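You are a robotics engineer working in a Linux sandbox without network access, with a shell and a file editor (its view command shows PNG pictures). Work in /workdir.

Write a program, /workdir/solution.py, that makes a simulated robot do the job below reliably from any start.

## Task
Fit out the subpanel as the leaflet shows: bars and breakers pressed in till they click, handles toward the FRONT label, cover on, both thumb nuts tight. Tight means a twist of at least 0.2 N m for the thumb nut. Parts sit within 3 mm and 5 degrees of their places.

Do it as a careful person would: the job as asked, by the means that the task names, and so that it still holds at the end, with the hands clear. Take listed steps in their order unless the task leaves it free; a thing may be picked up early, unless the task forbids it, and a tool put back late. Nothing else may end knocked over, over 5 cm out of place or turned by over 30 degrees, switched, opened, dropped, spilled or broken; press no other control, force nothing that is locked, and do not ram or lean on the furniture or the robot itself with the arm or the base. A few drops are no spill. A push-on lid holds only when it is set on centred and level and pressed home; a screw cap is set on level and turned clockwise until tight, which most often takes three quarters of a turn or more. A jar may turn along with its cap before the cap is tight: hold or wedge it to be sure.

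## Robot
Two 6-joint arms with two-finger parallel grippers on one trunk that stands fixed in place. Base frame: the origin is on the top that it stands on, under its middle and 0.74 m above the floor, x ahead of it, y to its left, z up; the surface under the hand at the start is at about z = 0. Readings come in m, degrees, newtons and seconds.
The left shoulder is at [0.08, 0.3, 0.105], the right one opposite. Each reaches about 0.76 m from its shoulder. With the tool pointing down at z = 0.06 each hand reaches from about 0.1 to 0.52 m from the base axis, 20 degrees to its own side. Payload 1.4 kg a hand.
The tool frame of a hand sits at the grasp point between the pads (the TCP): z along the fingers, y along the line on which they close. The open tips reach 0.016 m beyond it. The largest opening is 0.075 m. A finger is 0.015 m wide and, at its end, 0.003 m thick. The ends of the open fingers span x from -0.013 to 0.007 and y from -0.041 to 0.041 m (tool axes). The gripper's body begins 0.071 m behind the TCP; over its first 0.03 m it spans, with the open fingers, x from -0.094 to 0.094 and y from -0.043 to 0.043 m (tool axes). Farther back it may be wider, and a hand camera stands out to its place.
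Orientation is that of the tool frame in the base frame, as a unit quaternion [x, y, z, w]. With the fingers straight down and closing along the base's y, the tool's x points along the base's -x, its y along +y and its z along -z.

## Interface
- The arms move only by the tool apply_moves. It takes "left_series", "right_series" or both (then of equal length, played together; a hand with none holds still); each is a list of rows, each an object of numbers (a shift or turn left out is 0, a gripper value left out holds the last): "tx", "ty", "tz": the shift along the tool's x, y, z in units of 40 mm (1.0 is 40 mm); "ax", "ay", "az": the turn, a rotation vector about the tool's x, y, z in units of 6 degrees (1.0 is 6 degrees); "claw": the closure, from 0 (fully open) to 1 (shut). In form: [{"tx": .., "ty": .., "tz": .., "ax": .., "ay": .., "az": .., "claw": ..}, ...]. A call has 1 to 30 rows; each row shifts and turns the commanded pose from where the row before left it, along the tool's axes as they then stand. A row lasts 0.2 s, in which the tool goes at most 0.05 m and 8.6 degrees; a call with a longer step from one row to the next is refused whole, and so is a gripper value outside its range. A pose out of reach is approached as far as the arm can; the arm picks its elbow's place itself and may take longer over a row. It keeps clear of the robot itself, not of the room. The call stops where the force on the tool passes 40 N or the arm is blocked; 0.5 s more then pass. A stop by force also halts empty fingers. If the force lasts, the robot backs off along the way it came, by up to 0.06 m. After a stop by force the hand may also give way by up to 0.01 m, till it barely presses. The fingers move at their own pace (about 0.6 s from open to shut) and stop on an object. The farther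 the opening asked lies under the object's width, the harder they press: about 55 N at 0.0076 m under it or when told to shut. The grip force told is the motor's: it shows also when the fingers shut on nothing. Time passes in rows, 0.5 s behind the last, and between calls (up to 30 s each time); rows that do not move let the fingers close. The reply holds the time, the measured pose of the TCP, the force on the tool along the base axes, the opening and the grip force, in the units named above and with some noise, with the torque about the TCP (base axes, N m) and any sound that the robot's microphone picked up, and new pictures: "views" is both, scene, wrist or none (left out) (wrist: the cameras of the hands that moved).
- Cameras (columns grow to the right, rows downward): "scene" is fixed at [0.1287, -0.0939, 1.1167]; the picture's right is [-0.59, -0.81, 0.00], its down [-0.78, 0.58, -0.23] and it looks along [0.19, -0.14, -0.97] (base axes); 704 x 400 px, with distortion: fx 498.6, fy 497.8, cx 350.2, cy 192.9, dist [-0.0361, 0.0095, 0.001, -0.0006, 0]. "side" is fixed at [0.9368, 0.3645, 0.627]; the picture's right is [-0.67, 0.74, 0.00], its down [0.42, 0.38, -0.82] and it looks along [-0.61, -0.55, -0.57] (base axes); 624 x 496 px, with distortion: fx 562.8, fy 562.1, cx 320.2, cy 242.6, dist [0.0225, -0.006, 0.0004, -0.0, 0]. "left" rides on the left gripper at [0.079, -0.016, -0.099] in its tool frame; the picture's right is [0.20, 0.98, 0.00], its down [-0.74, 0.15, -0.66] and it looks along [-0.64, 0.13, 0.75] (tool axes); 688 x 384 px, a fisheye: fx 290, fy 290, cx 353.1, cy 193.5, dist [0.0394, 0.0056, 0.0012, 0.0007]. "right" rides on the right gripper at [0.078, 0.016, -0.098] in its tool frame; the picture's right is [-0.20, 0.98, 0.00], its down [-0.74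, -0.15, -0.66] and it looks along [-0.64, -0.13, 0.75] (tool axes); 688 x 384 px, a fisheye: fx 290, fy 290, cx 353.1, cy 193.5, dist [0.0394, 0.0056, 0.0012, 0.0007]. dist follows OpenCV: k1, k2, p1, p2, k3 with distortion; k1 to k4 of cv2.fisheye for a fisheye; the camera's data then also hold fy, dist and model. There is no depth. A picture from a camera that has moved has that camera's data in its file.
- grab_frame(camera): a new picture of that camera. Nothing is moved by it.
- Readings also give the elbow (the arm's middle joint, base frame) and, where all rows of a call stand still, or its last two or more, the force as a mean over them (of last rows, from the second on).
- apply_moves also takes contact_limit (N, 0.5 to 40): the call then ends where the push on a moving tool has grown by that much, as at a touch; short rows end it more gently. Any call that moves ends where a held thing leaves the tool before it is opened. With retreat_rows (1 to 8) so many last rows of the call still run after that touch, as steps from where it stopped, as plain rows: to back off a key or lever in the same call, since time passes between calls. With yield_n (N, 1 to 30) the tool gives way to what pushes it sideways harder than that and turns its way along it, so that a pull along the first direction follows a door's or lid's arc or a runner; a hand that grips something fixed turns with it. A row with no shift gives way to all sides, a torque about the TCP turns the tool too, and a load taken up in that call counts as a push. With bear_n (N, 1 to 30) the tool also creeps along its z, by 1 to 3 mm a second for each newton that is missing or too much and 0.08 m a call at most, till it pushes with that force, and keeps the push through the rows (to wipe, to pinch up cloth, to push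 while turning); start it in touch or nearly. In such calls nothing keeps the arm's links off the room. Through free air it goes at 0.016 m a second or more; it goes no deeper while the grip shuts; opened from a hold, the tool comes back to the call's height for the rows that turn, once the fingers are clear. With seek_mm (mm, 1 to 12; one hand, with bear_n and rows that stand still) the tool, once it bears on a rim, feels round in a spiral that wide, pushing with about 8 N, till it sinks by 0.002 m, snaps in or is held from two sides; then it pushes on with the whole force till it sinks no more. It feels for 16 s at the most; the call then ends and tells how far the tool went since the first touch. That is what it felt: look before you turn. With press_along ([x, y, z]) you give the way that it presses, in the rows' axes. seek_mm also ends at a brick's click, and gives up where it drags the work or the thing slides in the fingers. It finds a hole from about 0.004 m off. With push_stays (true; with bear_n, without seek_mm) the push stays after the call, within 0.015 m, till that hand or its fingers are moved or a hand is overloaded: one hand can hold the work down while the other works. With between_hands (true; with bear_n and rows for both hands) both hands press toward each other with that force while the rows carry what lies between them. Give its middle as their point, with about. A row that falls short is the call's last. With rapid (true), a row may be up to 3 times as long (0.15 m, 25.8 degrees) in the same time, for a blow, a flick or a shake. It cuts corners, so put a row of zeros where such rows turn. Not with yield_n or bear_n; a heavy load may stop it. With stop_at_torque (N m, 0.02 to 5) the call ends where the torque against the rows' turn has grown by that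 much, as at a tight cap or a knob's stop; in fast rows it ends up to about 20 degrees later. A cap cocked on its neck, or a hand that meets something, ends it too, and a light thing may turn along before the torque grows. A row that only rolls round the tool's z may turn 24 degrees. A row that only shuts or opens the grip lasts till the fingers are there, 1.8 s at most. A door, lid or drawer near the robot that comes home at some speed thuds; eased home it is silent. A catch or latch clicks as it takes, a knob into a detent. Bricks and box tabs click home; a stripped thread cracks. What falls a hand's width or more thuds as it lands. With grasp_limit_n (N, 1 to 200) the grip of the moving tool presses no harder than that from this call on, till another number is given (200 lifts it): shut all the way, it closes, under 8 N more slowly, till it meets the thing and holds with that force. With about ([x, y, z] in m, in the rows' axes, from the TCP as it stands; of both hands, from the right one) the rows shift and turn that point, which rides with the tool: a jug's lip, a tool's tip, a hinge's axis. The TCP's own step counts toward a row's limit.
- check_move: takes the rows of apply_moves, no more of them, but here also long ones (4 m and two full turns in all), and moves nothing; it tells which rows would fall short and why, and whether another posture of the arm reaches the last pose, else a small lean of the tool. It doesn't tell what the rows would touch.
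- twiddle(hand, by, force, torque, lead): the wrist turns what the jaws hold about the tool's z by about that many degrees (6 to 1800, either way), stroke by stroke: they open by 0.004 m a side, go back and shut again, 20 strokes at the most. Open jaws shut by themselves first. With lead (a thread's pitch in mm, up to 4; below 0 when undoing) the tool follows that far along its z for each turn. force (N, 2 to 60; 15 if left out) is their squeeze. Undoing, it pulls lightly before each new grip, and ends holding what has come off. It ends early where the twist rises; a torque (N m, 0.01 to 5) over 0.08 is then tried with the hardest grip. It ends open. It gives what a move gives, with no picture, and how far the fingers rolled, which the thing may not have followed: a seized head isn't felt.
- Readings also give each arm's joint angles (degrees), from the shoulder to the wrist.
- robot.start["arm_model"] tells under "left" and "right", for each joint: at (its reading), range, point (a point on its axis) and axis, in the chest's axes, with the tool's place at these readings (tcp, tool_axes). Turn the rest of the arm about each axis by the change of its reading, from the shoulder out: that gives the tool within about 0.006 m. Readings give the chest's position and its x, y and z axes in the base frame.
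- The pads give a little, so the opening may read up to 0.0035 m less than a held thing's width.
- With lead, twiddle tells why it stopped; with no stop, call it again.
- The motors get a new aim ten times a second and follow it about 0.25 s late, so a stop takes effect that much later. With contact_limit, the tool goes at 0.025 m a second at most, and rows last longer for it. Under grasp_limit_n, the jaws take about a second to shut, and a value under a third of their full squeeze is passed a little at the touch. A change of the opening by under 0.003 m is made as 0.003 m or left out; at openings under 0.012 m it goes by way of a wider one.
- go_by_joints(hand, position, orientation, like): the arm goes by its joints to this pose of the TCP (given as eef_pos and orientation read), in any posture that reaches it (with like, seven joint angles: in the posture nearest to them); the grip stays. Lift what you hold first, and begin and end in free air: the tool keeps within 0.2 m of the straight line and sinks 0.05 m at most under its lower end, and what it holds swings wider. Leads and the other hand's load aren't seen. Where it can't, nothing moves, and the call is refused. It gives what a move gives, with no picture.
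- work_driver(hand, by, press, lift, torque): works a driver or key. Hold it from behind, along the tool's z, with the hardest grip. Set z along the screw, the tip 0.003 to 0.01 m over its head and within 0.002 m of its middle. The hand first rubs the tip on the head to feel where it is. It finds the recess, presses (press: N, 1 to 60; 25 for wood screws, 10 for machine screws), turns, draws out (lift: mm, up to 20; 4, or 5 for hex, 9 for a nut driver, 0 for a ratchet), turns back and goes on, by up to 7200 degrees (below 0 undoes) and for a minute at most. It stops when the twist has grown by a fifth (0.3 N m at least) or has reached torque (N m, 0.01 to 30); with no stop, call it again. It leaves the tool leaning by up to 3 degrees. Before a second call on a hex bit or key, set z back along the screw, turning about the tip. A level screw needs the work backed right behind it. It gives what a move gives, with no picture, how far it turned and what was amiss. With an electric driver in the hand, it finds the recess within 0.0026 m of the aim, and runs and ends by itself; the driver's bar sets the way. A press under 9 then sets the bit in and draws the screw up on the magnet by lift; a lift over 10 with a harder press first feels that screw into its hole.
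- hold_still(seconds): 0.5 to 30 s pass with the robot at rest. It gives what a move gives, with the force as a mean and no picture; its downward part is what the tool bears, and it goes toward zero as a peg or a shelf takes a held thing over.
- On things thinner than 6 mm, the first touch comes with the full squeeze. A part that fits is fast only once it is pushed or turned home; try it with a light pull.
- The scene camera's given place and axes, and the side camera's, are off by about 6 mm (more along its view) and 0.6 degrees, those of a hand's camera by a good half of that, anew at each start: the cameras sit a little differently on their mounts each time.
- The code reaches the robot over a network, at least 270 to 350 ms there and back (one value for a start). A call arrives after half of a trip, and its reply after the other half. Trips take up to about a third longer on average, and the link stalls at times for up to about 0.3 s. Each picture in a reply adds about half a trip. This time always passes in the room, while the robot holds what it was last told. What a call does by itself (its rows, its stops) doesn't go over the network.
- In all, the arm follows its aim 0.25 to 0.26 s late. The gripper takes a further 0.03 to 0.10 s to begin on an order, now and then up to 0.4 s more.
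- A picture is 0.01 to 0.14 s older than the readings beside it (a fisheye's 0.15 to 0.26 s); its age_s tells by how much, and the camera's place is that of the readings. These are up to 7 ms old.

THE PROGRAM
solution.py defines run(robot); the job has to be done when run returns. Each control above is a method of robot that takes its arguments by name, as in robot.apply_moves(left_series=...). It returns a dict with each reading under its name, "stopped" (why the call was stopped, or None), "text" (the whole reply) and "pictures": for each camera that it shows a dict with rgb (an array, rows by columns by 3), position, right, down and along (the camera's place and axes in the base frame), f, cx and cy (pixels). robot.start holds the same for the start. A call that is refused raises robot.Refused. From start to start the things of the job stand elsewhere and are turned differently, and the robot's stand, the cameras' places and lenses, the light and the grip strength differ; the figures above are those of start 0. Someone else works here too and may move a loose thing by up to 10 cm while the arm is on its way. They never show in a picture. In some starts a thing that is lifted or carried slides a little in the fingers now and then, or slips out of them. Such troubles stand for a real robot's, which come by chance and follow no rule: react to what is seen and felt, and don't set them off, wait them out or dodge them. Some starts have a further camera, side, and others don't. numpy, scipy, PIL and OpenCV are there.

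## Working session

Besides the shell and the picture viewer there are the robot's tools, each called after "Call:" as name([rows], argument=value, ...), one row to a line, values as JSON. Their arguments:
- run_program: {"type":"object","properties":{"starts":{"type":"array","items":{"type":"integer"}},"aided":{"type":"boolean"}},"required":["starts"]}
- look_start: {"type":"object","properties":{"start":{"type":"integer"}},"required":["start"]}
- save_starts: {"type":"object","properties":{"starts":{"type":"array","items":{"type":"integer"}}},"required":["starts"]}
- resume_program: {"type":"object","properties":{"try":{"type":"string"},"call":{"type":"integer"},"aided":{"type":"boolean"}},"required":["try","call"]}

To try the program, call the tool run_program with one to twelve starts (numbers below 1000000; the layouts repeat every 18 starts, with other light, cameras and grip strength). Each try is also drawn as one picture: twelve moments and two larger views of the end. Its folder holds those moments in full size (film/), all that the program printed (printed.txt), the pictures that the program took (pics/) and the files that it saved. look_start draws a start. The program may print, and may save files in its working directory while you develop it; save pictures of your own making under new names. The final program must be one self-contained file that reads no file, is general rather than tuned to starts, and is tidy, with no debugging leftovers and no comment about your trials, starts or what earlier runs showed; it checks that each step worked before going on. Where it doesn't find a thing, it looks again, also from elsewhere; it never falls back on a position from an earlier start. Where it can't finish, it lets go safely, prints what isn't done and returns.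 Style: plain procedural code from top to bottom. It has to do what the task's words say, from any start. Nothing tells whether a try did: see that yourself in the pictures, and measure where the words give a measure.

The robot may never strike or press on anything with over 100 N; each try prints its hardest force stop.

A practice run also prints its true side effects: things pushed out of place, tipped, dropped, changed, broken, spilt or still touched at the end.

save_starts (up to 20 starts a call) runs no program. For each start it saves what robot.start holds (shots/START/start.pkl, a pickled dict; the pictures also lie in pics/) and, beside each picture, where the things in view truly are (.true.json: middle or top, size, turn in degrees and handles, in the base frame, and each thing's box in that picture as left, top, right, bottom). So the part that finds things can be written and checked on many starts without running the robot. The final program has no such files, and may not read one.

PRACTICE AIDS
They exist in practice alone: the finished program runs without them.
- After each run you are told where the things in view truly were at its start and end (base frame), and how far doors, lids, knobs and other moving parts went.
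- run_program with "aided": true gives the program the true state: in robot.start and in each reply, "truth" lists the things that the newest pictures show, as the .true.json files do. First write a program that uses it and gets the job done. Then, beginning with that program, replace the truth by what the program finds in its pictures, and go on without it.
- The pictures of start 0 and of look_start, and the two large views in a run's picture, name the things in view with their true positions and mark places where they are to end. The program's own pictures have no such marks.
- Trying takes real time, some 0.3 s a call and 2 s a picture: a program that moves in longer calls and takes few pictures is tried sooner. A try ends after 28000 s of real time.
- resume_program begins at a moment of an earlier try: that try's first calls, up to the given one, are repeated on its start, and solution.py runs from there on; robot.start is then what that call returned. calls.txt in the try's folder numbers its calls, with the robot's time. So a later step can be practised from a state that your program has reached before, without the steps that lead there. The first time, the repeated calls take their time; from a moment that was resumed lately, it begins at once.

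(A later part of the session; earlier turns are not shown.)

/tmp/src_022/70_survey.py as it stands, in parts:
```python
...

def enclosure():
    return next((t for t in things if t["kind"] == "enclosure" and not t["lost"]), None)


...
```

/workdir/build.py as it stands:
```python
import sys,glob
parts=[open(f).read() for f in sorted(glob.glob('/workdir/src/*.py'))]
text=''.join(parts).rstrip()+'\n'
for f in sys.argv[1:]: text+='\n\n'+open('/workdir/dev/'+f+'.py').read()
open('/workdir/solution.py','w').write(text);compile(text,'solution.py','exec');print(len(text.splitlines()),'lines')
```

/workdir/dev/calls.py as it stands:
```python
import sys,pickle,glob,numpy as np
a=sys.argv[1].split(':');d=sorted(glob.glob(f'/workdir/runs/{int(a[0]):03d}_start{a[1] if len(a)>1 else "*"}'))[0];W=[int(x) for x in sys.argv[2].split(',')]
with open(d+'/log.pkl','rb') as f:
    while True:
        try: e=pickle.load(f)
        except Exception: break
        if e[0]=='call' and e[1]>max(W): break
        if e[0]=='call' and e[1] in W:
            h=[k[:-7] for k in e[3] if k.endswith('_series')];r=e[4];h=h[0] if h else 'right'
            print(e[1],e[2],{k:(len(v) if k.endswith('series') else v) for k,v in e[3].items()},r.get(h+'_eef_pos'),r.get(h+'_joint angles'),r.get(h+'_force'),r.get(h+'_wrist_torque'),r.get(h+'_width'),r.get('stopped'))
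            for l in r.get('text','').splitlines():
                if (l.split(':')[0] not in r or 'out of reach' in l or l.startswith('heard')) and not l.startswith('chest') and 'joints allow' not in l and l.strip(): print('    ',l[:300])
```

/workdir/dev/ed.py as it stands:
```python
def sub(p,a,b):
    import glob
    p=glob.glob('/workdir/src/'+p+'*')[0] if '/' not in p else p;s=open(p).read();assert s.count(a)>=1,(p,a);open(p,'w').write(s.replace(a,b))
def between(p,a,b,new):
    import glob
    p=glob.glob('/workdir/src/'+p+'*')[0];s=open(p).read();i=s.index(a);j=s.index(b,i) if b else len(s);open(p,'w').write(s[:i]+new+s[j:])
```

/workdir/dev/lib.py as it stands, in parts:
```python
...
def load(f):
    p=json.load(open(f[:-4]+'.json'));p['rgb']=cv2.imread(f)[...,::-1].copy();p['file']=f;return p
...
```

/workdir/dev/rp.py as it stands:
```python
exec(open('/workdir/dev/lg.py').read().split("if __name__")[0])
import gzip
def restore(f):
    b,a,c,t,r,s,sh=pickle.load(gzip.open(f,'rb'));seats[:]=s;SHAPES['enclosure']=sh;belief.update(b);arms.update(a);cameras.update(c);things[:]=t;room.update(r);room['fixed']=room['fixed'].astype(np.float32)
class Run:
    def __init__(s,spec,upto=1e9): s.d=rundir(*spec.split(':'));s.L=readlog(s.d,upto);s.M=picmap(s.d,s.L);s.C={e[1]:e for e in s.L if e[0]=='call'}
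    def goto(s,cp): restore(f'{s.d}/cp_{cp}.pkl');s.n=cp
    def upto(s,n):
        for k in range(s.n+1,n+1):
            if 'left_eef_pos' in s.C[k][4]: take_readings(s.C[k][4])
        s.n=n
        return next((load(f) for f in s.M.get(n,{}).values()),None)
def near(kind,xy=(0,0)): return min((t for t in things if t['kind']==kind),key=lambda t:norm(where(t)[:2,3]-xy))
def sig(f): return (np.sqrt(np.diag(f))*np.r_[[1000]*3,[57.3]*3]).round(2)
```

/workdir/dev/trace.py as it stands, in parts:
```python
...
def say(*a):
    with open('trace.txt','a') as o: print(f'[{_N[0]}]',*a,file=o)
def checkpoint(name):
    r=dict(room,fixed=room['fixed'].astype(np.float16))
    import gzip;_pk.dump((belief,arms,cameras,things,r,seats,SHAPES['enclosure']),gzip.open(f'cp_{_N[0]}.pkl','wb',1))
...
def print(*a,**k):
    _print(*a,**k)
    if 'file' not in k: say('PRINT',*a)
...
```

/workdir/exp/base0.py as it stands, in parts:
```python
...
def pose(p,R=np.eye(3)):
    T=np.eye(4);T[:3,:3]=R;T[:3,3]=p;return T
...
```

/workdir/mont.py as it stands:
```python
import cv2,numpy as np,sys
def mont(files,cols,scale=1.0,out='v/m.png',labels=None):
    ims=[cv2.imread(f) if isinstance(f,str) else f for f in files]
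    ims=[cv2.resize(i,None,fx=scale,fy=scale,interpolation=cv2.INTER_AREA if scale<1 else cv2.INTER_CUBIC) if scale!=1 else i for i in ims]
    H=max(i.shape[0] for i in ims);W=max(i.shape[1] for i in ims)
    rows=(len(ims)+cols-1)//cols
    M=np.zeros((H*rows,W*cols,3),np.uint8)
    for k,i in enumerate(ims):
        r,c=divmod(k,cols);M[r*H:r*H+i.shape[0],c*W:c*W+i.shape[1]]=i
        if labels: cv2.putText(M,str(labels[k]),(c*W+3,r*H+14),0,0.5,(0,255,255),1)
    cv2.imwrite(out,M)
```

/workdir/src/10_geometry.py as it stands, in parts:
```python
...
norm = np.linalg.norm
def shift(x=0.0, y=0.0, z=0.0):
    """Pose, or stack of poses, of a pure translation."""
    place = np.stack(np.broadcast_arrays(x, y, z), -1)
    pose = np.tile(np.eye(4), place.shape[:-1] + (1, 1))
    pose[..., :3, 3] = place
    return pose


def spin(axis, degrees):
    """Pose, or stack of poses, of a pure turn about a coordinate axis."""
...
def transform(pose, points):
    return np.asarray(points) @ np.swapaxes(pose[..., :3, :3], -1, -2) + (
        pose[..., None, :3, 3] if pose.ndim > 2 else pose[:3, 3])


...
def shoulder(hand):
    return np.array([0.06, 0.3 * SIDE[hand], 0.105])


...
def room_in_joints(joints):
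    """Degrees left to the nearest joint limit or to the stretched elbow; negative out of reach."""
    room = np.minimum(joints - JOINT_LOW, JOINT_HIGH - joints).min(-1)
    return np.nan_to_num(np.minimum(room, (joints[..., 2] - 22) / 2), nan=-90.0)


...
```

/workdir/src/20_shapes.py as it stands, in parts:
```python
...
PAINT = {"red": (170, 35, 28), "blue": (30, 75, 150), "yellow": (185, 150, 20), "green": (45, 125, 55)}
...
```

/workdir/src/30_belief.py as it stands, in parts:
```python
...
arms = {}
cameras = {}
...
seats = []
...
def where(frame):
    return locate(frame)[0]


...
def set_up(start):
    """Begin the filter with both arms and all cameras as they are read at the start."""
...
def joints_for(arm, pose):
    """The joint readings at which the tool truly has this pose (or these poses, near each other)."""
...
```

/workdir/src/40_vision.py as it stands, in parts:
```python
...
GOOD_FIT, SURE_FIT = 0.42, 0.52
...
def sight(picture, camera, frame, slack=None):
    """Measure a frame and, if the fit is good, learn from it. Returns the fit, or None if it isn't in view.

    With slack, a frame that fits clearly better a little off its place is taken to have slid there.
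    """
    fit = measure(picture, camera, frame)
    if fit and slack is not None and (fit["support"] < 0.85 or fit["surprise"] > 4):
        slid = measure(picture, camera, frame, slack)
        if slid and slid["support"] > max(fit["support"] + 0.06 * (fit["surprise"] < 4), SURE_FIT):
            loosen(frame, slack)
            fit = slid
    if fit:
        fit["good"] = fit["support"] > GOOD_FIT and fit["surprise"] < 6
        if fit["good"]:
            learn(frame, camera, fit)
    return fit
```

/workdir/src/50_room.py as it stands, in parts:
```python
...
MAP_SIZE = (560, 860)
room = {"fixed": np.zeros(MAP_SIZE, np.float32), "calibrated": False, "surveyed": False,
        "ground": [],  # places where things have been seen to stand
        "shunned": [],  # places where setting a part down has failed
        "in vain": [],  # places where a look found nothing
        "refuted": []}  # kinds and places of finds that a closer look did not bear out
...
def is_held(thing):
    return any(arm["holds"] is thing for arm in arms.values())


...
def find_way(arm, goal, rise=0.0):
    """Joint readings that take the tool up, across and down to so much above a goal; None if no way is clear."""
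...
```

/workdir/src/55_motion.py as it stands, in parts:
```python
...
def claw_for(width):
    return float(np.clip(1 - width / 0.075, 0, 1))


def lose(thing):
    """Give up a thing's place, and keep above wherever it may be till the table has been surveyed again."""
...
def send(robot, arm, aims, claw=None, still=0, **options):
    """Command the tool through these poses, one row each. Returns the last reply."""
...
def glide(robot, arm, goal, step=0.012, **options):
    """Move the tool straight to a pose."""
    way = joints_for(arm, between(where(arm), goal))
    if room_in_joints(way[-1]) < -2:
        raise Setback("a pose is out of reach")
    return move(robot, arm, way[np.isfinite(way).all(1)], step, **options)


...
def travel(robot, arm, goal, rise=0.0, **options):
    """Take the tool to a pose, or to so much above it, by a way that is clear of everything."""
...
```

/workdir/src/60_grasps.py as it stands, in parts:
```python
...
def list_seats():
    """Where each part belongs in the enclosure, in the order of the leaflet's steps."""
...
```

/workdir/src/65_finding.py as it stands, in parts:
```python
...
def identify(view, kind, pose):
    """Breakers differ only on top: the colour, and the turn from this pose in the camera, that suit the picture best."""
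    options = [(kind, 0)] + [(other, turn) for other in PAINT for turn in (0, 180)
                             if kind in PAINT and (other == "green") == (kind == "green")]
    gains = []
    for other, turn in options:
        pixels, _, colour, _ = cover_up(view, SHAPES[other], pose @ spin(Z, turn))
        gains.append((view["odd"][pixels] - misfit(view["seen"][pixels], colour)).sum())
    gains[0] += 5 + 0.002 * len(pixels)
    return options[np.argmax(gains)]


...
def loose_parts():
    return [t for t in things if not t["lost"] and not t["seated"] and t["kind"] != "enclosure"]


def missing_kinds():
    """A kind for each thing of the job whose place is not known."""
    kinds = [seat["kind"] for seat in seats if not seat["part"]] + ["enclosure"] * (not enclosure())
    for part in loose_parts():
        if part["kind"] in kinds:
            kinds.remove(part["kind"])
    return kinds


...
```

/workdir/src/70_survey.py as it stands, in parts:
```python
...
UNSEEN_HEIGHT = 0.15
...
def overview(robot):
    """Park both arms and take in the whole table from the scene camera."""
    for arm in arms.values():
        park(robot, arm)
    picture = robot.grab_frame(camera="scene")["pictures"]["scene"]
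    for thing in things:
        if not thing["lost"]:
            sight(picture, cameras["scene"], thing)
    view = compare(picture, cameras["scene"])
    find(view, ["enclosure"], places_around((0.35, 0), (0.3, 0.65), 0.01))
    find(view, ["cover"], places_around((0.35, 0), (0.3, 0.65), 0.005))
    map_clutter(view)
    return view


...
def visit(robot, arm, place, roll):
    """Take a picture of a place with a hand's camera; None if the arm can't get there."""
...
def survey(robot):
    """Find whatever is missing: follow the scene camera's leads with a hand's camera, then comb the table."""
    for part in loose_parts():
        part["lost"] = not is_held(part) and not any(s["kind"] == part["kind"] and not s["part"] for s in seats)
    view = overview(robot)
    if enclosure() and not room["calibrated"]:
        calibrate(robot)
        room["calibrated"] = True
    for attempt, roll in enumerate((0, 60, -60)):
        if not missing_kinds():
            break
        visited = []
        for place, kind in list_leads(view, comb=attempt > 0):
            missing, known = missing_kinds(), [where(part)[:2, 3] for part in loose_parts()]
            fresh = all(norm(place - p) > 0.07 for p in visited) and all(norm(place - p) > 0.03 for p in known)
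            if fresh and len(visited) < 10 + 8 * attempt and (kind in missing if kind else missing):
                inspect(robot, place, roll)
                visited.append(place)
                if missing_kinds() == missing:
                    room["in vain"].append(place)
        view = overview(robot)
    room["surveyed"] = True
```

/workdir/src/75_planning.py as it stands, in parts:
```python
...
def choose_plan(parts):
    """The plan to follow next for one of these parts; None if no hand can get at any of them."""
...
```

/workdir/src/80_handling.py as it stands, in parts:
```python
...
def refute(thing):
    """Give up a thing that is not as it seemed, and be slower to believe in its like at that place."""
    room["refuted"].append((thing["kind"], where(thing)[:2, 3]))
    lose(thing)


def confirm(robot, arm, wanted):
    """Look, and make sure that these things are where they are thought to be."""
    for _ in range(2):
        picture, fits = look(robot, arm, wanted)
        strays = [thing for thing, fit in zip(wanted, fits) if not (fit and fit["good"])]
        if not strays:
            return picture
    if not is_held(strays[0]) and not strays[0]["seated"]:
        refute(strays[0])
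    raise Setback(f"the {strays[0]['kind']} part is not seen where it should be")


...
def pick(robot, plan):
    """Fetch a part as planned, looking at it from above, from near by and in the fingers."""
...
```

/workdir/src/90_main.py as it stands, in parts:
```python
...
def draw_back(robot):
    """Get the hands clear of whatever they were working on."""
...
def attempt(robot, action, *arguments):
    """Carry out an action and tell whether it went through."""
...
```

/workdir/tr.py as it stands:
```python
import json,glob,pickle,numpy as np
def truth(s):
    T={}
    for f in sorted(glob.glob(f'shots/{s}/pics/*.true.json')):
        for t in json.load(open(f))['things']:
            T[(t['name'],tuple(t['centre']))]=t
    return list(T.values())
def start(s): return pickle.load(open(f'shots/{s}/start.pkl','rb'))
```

View /workdir/v/m1.png

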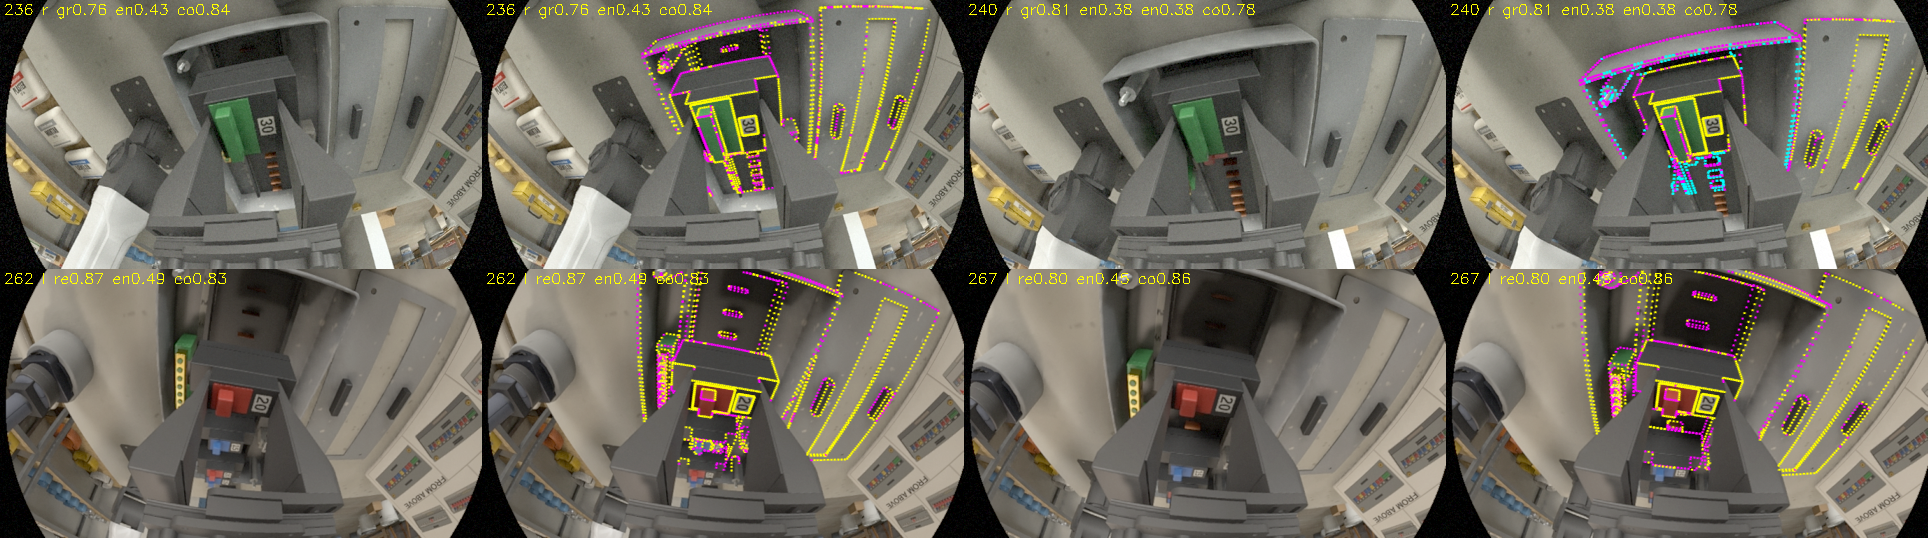

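```bash
cd /workdir && python - <<'E'
exec(open('/workdir/dev/ed.py').read())
# enclosure: lower bar
sub('40_','''fit["good"] = fit["support"] > GOOD_FIT and fit["surprise"] < 6''','''fit["good"] = fit["support"] > GOOD_FIT - 0.1 * (frame.get("kind") == "enclosure") and fit["surprise"] < 6''')
sub('80_','''    if not is_held(strays[0]) and not strays[0]["seated"]:
        refute(strays[0])
''','''    if strays[0] is enclosure():
        room["surveyed"] = False
    elif not is_held(strays[0]) and not strays[0]["seated"]:
        refute(strays[0])
''')
sub('70_','''    for thing in things:
        if not thing["lost"]:
            sight(picture, cameras["scene"], thing)
''','''    for thing in things:
        fit = not thing["lost"] and sight(picture, cameras["scene"], thing)
        if thing is enclosure() and not (fit and fit["good"]):
            lose(thing)
''')
# families
between('65_','def missing_kinds','def enclosure()','''def family(kind):
    """The narrow breakers differ in little but their handles' colour, so one may be taken for another."""
    return "breaker" if kind in PAINT and kind != "green" else kind


def wanted_kinds():
    return [seat["kind"] for seat in seats if not seat["part"]]


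def missing_kinds():
    """The kinds of which something may yet have to be found."""
    known, wanted = [family(part["kind"]) for part in loose_parts()], wanted_kinds()
    short = {kind for kind in wanted if known.count(family(kind)) < [*map(family, wanted)].count(family(kind))}
    return sorted(short) + ["enclosure"] * (not enclosure())


''')
sub('65_','''    options = [(kind, 0)] + [(other, turn) for other in PAINT for turn in (0, 180)
                             if kind in PAINT and (other == "green") == (kind == "green")]
''','''    options = [(kind, 0)] + [(other, turn) for other in sorted(set(wanted_kinds())) for turn in (0, 180)
                             if kind in PAINT and family(other) == family(kind)]
''')
sub('70_','''not any(s["kind"] == part["kind"] and not s["part"] for s in seats)''','''part["kind"] not in wanted_kinds()''')
sub('70_','''                if missing_kinds() == missing:
''','''                if len(loose_parts()) == len(known) and missing_kinds() == missing:
''')
E
grep -n "in vain" src/70_survey.py; python dev/calls.py 24:24 837 | cut -c1-200; python dev/tv.py 24:24 837-1000 "look|off|bear|down|width" | cut -c1-120 | head -50
```

```text
137:              + 0.5 * sum(norm(place - p) < 0.07 for p in room["in vain"]) for place, _, score in leads]
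160:                    room["in vain"].append(place)
837 apply_moves {'right_series': 11} [0.2333, -0.1256, 0.1455] [51.1, -1.8, 0.0, 101.3, 76.3, 90.0, -34.6] [1.8, 2.0, 1.6] [-0.02, 0.0, 0.0] 0.0 stopped in row 11 (right hand): the held thing left the
     heard: thud
[837] >> heard: thud
[837] >> stopped in row 11 (right hand): the held thing left the tool; the commanded pose is now the measured one
[837] LOST red [ 235. -130. 87.]
[837] PRINT Setback: a part has slipped out of the fingers
[837] == draw back
[840] == survey ['red']
[840] realign [-0.1 -0.1 -0.2 0.2 0.3 0. ]
[841] -> [-0.1 0.3 -0.6 0.4 -0.1 -0.1] False
[846] surveyed missing ['red'] real 1971
[846] == blue st0 [188 89] right g1/0 cost 0.3 real 1971 cpu 177 t 1640
[856] goal 5 in hand [0.3 -0.2 0.8 -0.1 0.1 0.1]
[867] PRINT Setback: something is in the way of the blue part
[867] == draw back
[870] goal 7 in hand [0.8 0 0.1 0 -0.1 -0.1]
[895] PRINT Setback: the blue breaker does not go onto its blade
[895] == draw back
[898] goal 8 in hand [1.1 0 2.1 -0.2 -0.9 0.1]
[919] press 14 [-0.8 1.8 16.1] [1 0.6 -1.4 0.1 0.1 0.0]
[920] >> heard: snap
[920] press 22 [1.9 1.9 22.0] [0.1 0.8 0 -0.1 -0.2 0]
[923] == yellow st0 [330 37] right g1/0 cost 0.1 real 2127 cpu 188 t 1792
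[932] goal 6 in hand [0.2 -0.1 3.5 -0.4 0.2 -0.3]
[937] PRINT Setback: something is in the way of the yellow part
[937] == draw back
[940] goal 10 in hand [0.7 0 2.9 -0.5 0.2 -0.3]
[941] >> heard: thud
[941] >> stopped in row 8 (right hand): the held thing left the tool; the commanded pose is now the measured one
[941] LOST yellow [ 234. -280. 87.]
[941] PRINT Setback: a part has slipped out of the fingers
[941] == draw back
[944] == survey ['yellow' 'red']
[944] realign [ 0.1 -0.1 -0.1 0.1 0. 0.2]
[945] -> [ 0.1 0.4 -0.5 0.3 0. 0. ] False
[950] surveyed missing ['yellow' 'red'] real 2173
[950] == blue st0 [ 402 -522] right g0/0 cost 0.5 real 2173 cpu 193 t 1842
[958] goal 12 in hand [-3.5 -0.4 -0.2 -0.4 -0.6 0.0]
[963] CAP
[963] END real 2203 cpu 195 t 1873
```

```bash
cd /workdir && python - <<'E'
exec(open('/workdir/dev/rp.py').read())
R=Run('24:24');print({c:list(v) for c,v in R.M.items() if c>836})
E
OMP_NUM_THREADS=1 python dev/lg.py 24:24 860,862,878,880,908,922,934,936 "plain=True,cols=3,z=0.9"
```

```text
{844: ['scene'], 845: ['scene'], 846: ['scene'], 849: ['right'], 851: ['right'], 856: ['right'], 858: ['right'], 860: ['right'], 863: ['right'], 866: ['right'], 870: ['right'], 872: ['right'], 874: ['right'], 877: ['right'], 880: ['right'], 882: ['right'], 885: ['right'], 888: ['right'], 891: ['right'], 898: ['right'], 900: ['right'], 902: ['right'], 905: ['right'], 908: ['right'], 911: ['right'], 913: ['right'], 923: ['right'], 925: ['right'], 927: ['right'], 932: ['right'], 934: ['right'], 936: ['right'], 940: ['right'], 948: ['scene'], 949: ['scene'], 950: ['scene'], 952: ['right'], 954: ['right'], 958: ['right'], 960: ['right'], 962: ['right']}
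```

View /workdir/v/m1.png

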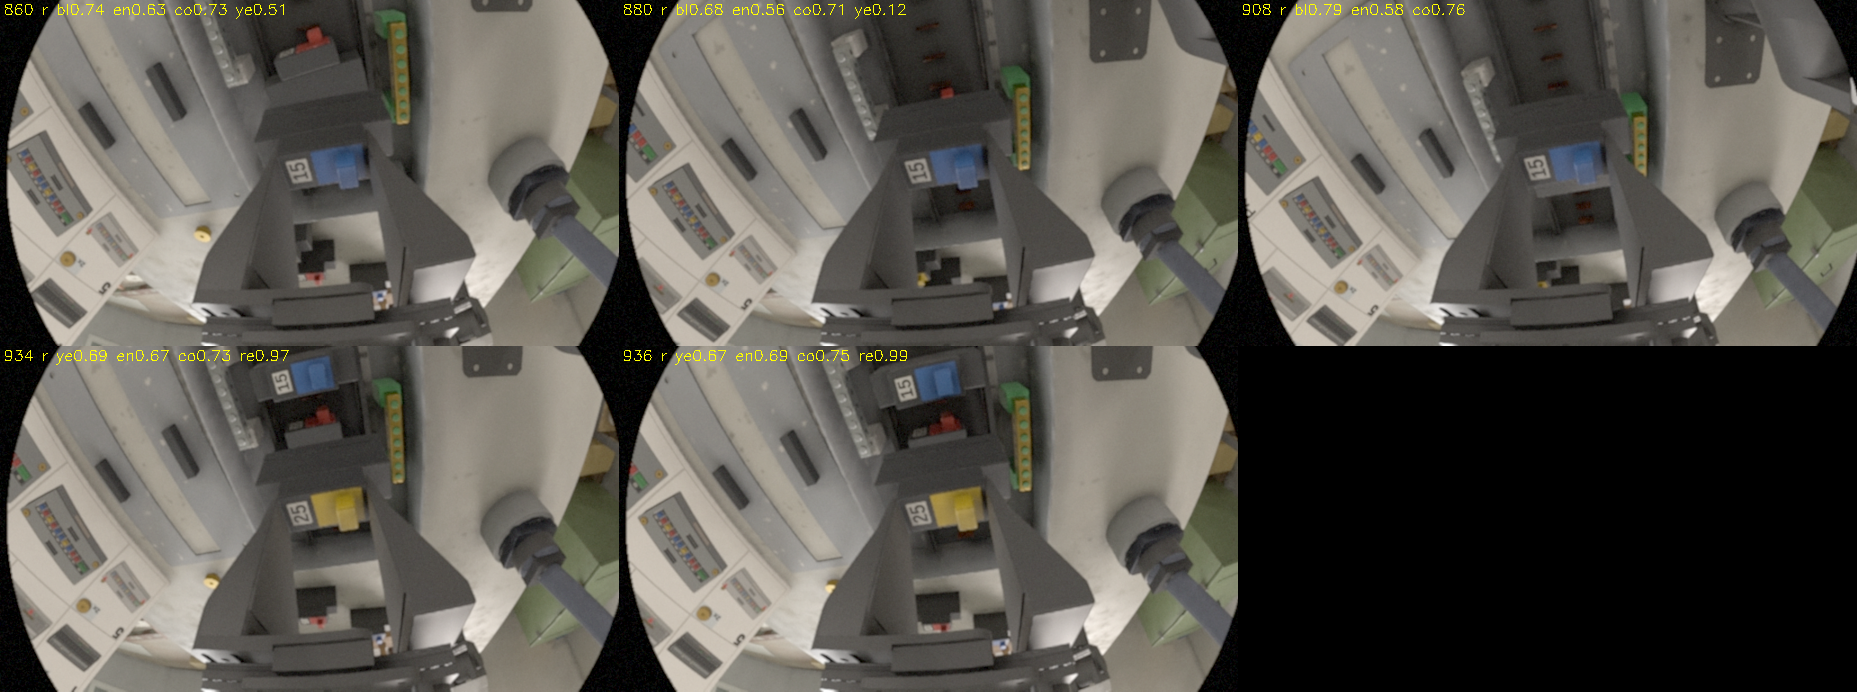

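```bash
cd /workdir && cat dev/hooks.py | cut -c1-240; cat dev/lib.py | cut -c1-200 | head -40; python - <<'E'
import json,glob
f=sorted(glob.glob('/workdir/shots/4/pics/*scene*.true.json'))[0]
d=json.load(open(f));print(json.dumps(d)[:900])
E
sed -n 120,192p src/50_room.py
```

```text
# ================= development hooks =================
import pickle as _pk, time as _tm
np.set_printoptions(precision=2,suppress=True,linewidth=200)
_LOG=[];_N=[0];_FITS=[]
def mm(T): t=to_twist(T);return np.r_[t[:3]*1000,np.degrees(t[3:])].round(2)
def kind_of(t):
    n=t['name']
    return n.split()[0] if 'breaker' in n or 'bar' in n else 'enclosure' if 'enclosure' in n else 'cover' if 'cover' in n else 'nut' if 'nut' in n else None
def tpose(t,flip=0):
    R=spin(Z,t['yaw'])
    if t['tilt']>45: R=R@(spin(X,90 if flip else -90) if 'bar' in t['name'] else spin(Y,90 if flip else -90))
    return shift(*t['centre'])@R@shift(z=-t['size'][2]/2)
class _Spy:
    def __init__(s,robot): s._r=robot;s.start=robot.start;s.Refused=robot.Refused;_pk.dump(('start',{a:b for a,b in robot.start.items() if a!='pictures'}),open('log.pkl','ab'))
    def __getattr__(s,name):
        f=getattr(s._r,name)
        def g(**k):
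            r=f(**k);_N[0]+=1
            for c,p in r.get('pictures',{}).items(): p['call']=_N[0];p['name']=c
            with open('log.pkl','ab') as o: _pk.dump(('call',_N[0],name,k,dict({a:b for a,b in r.items() if a!='pictures'},cams=list(r.get('pictures',{})))),o)
            return r
        return g
_sight=sight
def sight(picture,camera,frame,*a,**k):
    fit=_sight(picture,camera,frame,*a,**k)
    if fit:
        with open('log.pkl','ab') as o: _pk.dump(('fit',picture.get('call',0),picture.get('name'),frame.get('kind','hand'),dict(fit,edges=dict(points=fit['edges']['points'].astype(np.float32)))),o)
    return fit
import sys,glob,json,pickle,time,os
sys.path.insert(0,'/workdir')
for _f in sorted(glob.glob('/workdir/src/*.py')): exec(compile(open(_f).read(),_f,'exec'))
np.set_printoptions(precision=3,suppress=True,linewidth=170)
from mont import mont
from tr import truth,start
def load(f):
    p=json.load(open(f[:-4]+'.json'));p['rgb']=cv2.imread(f)[...,::-1].copy();p['file']=f;return p
def mm(T): t=to_twist(T);return np.r_[t[:3]*1000,np.degrees(t[3:])].round(2)
def kind_of(t):
    n=t['name']
    return n.split()[0] if 'breaker' in n or 'bar' in n else 'enclosure' if 'enclosure' in n else 'cover' if 'cover' in n else 'nut' if 'nut' in n else None
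def tpose(t,flip=0):
    R=spin(Z,t['yaw'])
    if t['tilt']>45: R=R@(spin(X,90 if flip else -90) if 'bar' in t['name'] else spin(Y,90 if flip else -90))
    return shift(*t['centre'])@R@shift(z=-t['size'][2]/2)
def draw(pic,fits,z=2,box=None,gam=.6):
    im=cv2.resize((255*(pic['rgb'][...,::-1]/255.)**gam).astype(np.uint8),None,fx=z,fy=z,interpolation=cv2.INTER_CUBIC)
    for f in fits:
        if not f: continue
        P=project(pic,transform(f['pose'],f['edges']['points']))
        for q,a in zip((P+.5)*z-.5,f['agreed']): cv2.circle(im,(int(q[0]*16),int(q[1]*16)),9 if z<3 else 14,((0,255,255) if f.get('good',1) else (255,255,0)) if a>.4 else (255,0,255),-1,cv2.LINE_AA,4)
    return im if box is None else im[int(box[1]*z):int(box[3]*z),int(box[0]*z):int(box[2]*z)]
{"time_s": 0.0, "things": [{"name": "subpanel enclosure", "centre": [0.25, -0.283, 0.033], "size": [0.336, 0.17, 0.066], "yaw": -88.0, "tilt": 0, "foot_top_z": [0.0, 0.066], "box": [286, 173, 441, 306]}, {"name": "panel cover", "centre": [0.445, -0.29, 0.01], "size": [0.34, 0.174, 0.019], "yaw": -90.0, "tilt": 0, "foot_top_z": [0.0, 0.019], "box": [252, 152, 364, 238]}, {"name": "brass ground bar", "centre": [0.395, -0.038, 0.005], "size": [0.08, 0.01, 0.015], "yaw": -62.0, "tilt": 90, "foot_top_z": [0.0, 0.01], "box": [236, 229, 259, 260]}, {"name": "silver neutral bar", "centre": [0.513, -0.528, 0.008], "size": [0.08, 0.01, 0.015], "yaw": -108.0, "tilt": 0, "foot_top_z": [0.0, 0.015], "box": [369, 110, 398, 122]}, {"name": "green double breaker", "centre": [0.352, -0.536, 0.033], "size": [0.05, 0.074, 0.066], "yaw": -97.0, "tilt": 0, "foot_top_z": [0.0, 0.066], "box": [407, 136, 439, 1
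    joints = joints_for(arm, shift(*pose[:3, 3] + (0, 0, rise)) @ leans @ shift(*-pose[:3, 3]) @ pose)
    fine = np.flatnonzero(room_in_joints(joints) > (1.5 if rise else -2))
    return joints[fine[0]] if len(fine) else None


def between(start, end, step=0.015, turn=4.0):
    """Poses along the straight way from one pose to another, without the first."""
    distance, angle = apart(start, end)
    twist = to_twist(inv(start) @ end)
    count = int(max(distance / step, angle / turn)) + 1
    return np.array([start @ from_twist(twist * k / count) for k in range(1, count + 1)])


def swing(start, end):
    """Joint readings along the straight way between two of them."""
    return np.linspace(start, end, int((np.abs(end - start) / (2, 2, 2, 4, 4, 6)).max()) + 2)


def room_along(arm, way, heights, points):
    """The least room that the arm and its load have on a way."""
    return min(headroom(heights, tool_at(arm, way), points).min(), arm_headroom(arm, way, heights).min(),
               0.015 + self_clearance(arm, way, points).min())


def column(arm, pose, rise):
    """Joint readings for the tool ever higher over a pose, from this rise on, as far as the joints allow."""
    steps = (raised(arm, pose, height) for height in np.arange(rise, 0.36, 0.015))
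    return list(itertools.takewhile(lambda joints: joints is not None, steps))


def level_way(arm, up, down, heights, points):
    """A way up one column, straight across and down the other, as low as is safe; with the room on it."""
    levels = [tool_at(arm, np.array(steps))[:, Z, 3] for steps in (up, down)]
    best, best_room = None, -np.inf
    for level in np.arange(min(levels[0][0], levels[1][0]), 0.4, 0.015):
        i, j = (np.abs(steps - level).argmin() for steps in levels)
        across = swing(up[i], down[j])
        spare = room_along(arm, across, heights, points)
        if spare > best_room:
            best, best_room = [*up[:i], *across, *down[:j][::-1]], spare
        if best_room > 0.02:
            break
    return best, best_room


def detour(arm, up, down, heights, points):
    """The same by way of a posture aside, for where something tall is in the way."""
    middle = (up[0] + down[0]) / 2
    middle[1:5] = 5, 90, 55, 0
    asides = middle + np.random.default_rng(0).uniform(-1, 1, (100, 6)) * (35, 30, 35, 30, 25, 40)
    best, best_room = None, -np.inf
    for aside in asides[(room_in_joints(asides) > 3) & (tool_at(arm, asides)[:, Z, 3] < 0.35)]:
        if best_room < min(0.02, room_along(arm, aside[None], heights, points)):
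            rooms = [[min(room_along(arm, swing(joints, aside), heights, points), 0.021) for joints in steps[::2]]
                     for steps in (up, down)]
            i, j = (2 * np.argmax(spares) for spares in rooms)
            if min(map(max, rooms)) > best_room:
                best = [*up[:i], *swing(up[i], aside), *swing(aside, down[j]), *down[:j][::-1]]
                best_room = min(map(max, rooms))
    return best, best_room


def find_way(arm, goal, rise=0.0):
    """Joint readings that take the tool up, across and down to so much above a goal; None if no way is clear."""
    up, down = column(arm, where(arm), 0.0), column(arm, goal, rise)
    heights, points = height_map(), load_points(arm, arm["width"])
    for margin, planner in itertools.product((0.016, 0.006), (level_way, detour)) if up and down else ():
        way, spare = planner(arm, up, down, widen(heights, margin), points)
        if spare > 0.004:
            return np.array(way[1:])
    return None
```

```bash
cd /workdir && cat > dev/drops.py <<'E'
# practice only: let parts fall and photograph them
import os as _os
def drop(robot,kind,spot,rng,base=None):
    steps=[s['step'] for s in seats]
    for s in seats: s['step']=0
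    try:
        plan=choose_plan([p for p in loose_parts() if family(p['kind'])==kind or p['kind']==kind])
        if not plan: say('no plan for',kind);return
        pick(robot,plan)
    finally:
        for s,k in zip(seats,steps): s['step']=k
    arm=plan['arm'];part=arm['holds'];base=where(enclosure()) if base is None else base
    place=transform(base,(*spot,0));pose=where(part)
    for trial in range(30):
        yaw=np.degrees(np.arctan2(base[1,0],base[0,0])-np.arctan2(pose[1,0],pose[0,0]))*rng.uniform(.3,1)*(trial<20)+rng.normal()*(3 if kind=='cover' else 12)
        goal=shift(*place[:2],0.085)@spin(Z,yaw)@shift(*-pose[:3,3]*(1,1,0)-(0,0,transform(pose,part['shape']['points'])[:,Z].min()))@where(arm)
        if room_in_joints(joints_for(arm,goal))>3 and find_way(arm,goal) is not None: break
        if trial>10: place[:2]+=.08*(shoulder(arm['hand'])[:2]+(.2,0)-place[:2])
    travel(robot,arm,goal)
    d=rng.normal(size=2);d*=.02/norm(d)
    glide(robot,arm,shift(*-d,0)@where(arm),.02)
    try: send(robot,arm,[shift(*d*k,0)@arm['aim'] for k in (1,2,3)],claw=claw_for(arm['width']+.012))
    except Setback: pass
    if arm['holds']: lose(part)
    say('== DROPPED',part['kind'],(where(part)[:3,3]*1000).round());checkpoint('')
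    draw_back(robot)
    at=where(part)[:2,3]
    for roll in (0,70,-70,130,-130):
        for a in sorted(arms.values(),key=lambda a:norm(at-shoulder(a['hand'])[:2])):
            if visit(robot,a,at+rng.normal(size=2)*.015,roll): say('  VIEW',a['hand'],roll);checkpoint('');break
    overview(robot);say('  OVERVIEW');checkpoint('');room['surveyed']=True
def _run(robot):
    n=int(_os.getcwd().split('start')[-1]);rng=np.random.default_rng(n);k=(n-44)%12
    set_up(robot.start);seats[:]=list_seats();room["fixed"]=np.full(MAP_SIZE,UNSEEN_HEIGHT,np.float32)
    for hand,arm in arms.items(): sight(robot.start["pictures"][hand],cameras[hand],arm)
    survey(robot)
    goal=(0,0,2,2,6,6,10,10,13,13,14,14)[k];idle=0
    while sum(s['done'] for s in seats)<goal and idle<8:
        if not attempt(robot,advance): attempt(robot,draw_back);idle+=1
    y=lambda:rng.uniform(-.07,.07);cover=next((where(t) for t in loose_parts() if t['kind']=='cover'),None)
    if k<2: todo=[('brass',(-.1,y()),None),('silver',(.1,y()),None),('nut',(0,y()),None),('nut',(.1,y()/2),cover),('breaker',(-.08,-.03),cover)]
    elif k<8: todo=[('breaker',(x+rng.normal()*.01,y()),None) for x in (.12,0,-.12)]+[('green',(0,-.05),cover)]*(k<4)
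    elif k<10: todo=[('cover',(rng.normal()*.015,(.03,.09)[k%2]),None)]
    else: todo=[('nut',(x,y()),None) for x in (-.1,.1)]
    for kind,spot,base in todo:
        if not attempt(robot,drop,kind,spot,rng,base):
            attempt(robot,draw_back);attempt(robot,overview);room['surveyed']=True
_CAP[0]=2400
E
python build.py hooks trace drops && python -c "import solution"
```

```text
2397 lines
```

```bash
cd /workdir && ls runs | cut -d_ -f1 | uniq -c | tail -6; free -m; df -h /workdir | tail -1; du -sh runs; for s in 36 37 38 39 40 41 42 43; do stat -c '%w %n' runs/028_start$s/cp_0.pkl | cut -c12-19,36-; done
```

```text
      4 023
      6 024
      1 025
      1 026
     10 027
      8 028
               total        used        free      shared  buff/cache   available
Mem:            3984         364        3407          13         453        3620
Swap:              0           0           0
/dev/vda        252G  4.5G   77G   6% /
2.9G	runs
05:12:36 runs/028_start36/cp_0.pkl
05:12:37 runs/028_start37/cp_0.pkl
05:12:55 runs/028_start38/cp_0.pkl
05:12:54 runs/028_start39/cp_0.pkl
05:12:36 runs/028_start40/cp_0.pkl
05:12:53 runs/028_start41/cp_0.pkl
05:12:36 runs/028_start42/cp_0.pkl
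05:12:54 runs/028_start43/cp_0.pkl
```

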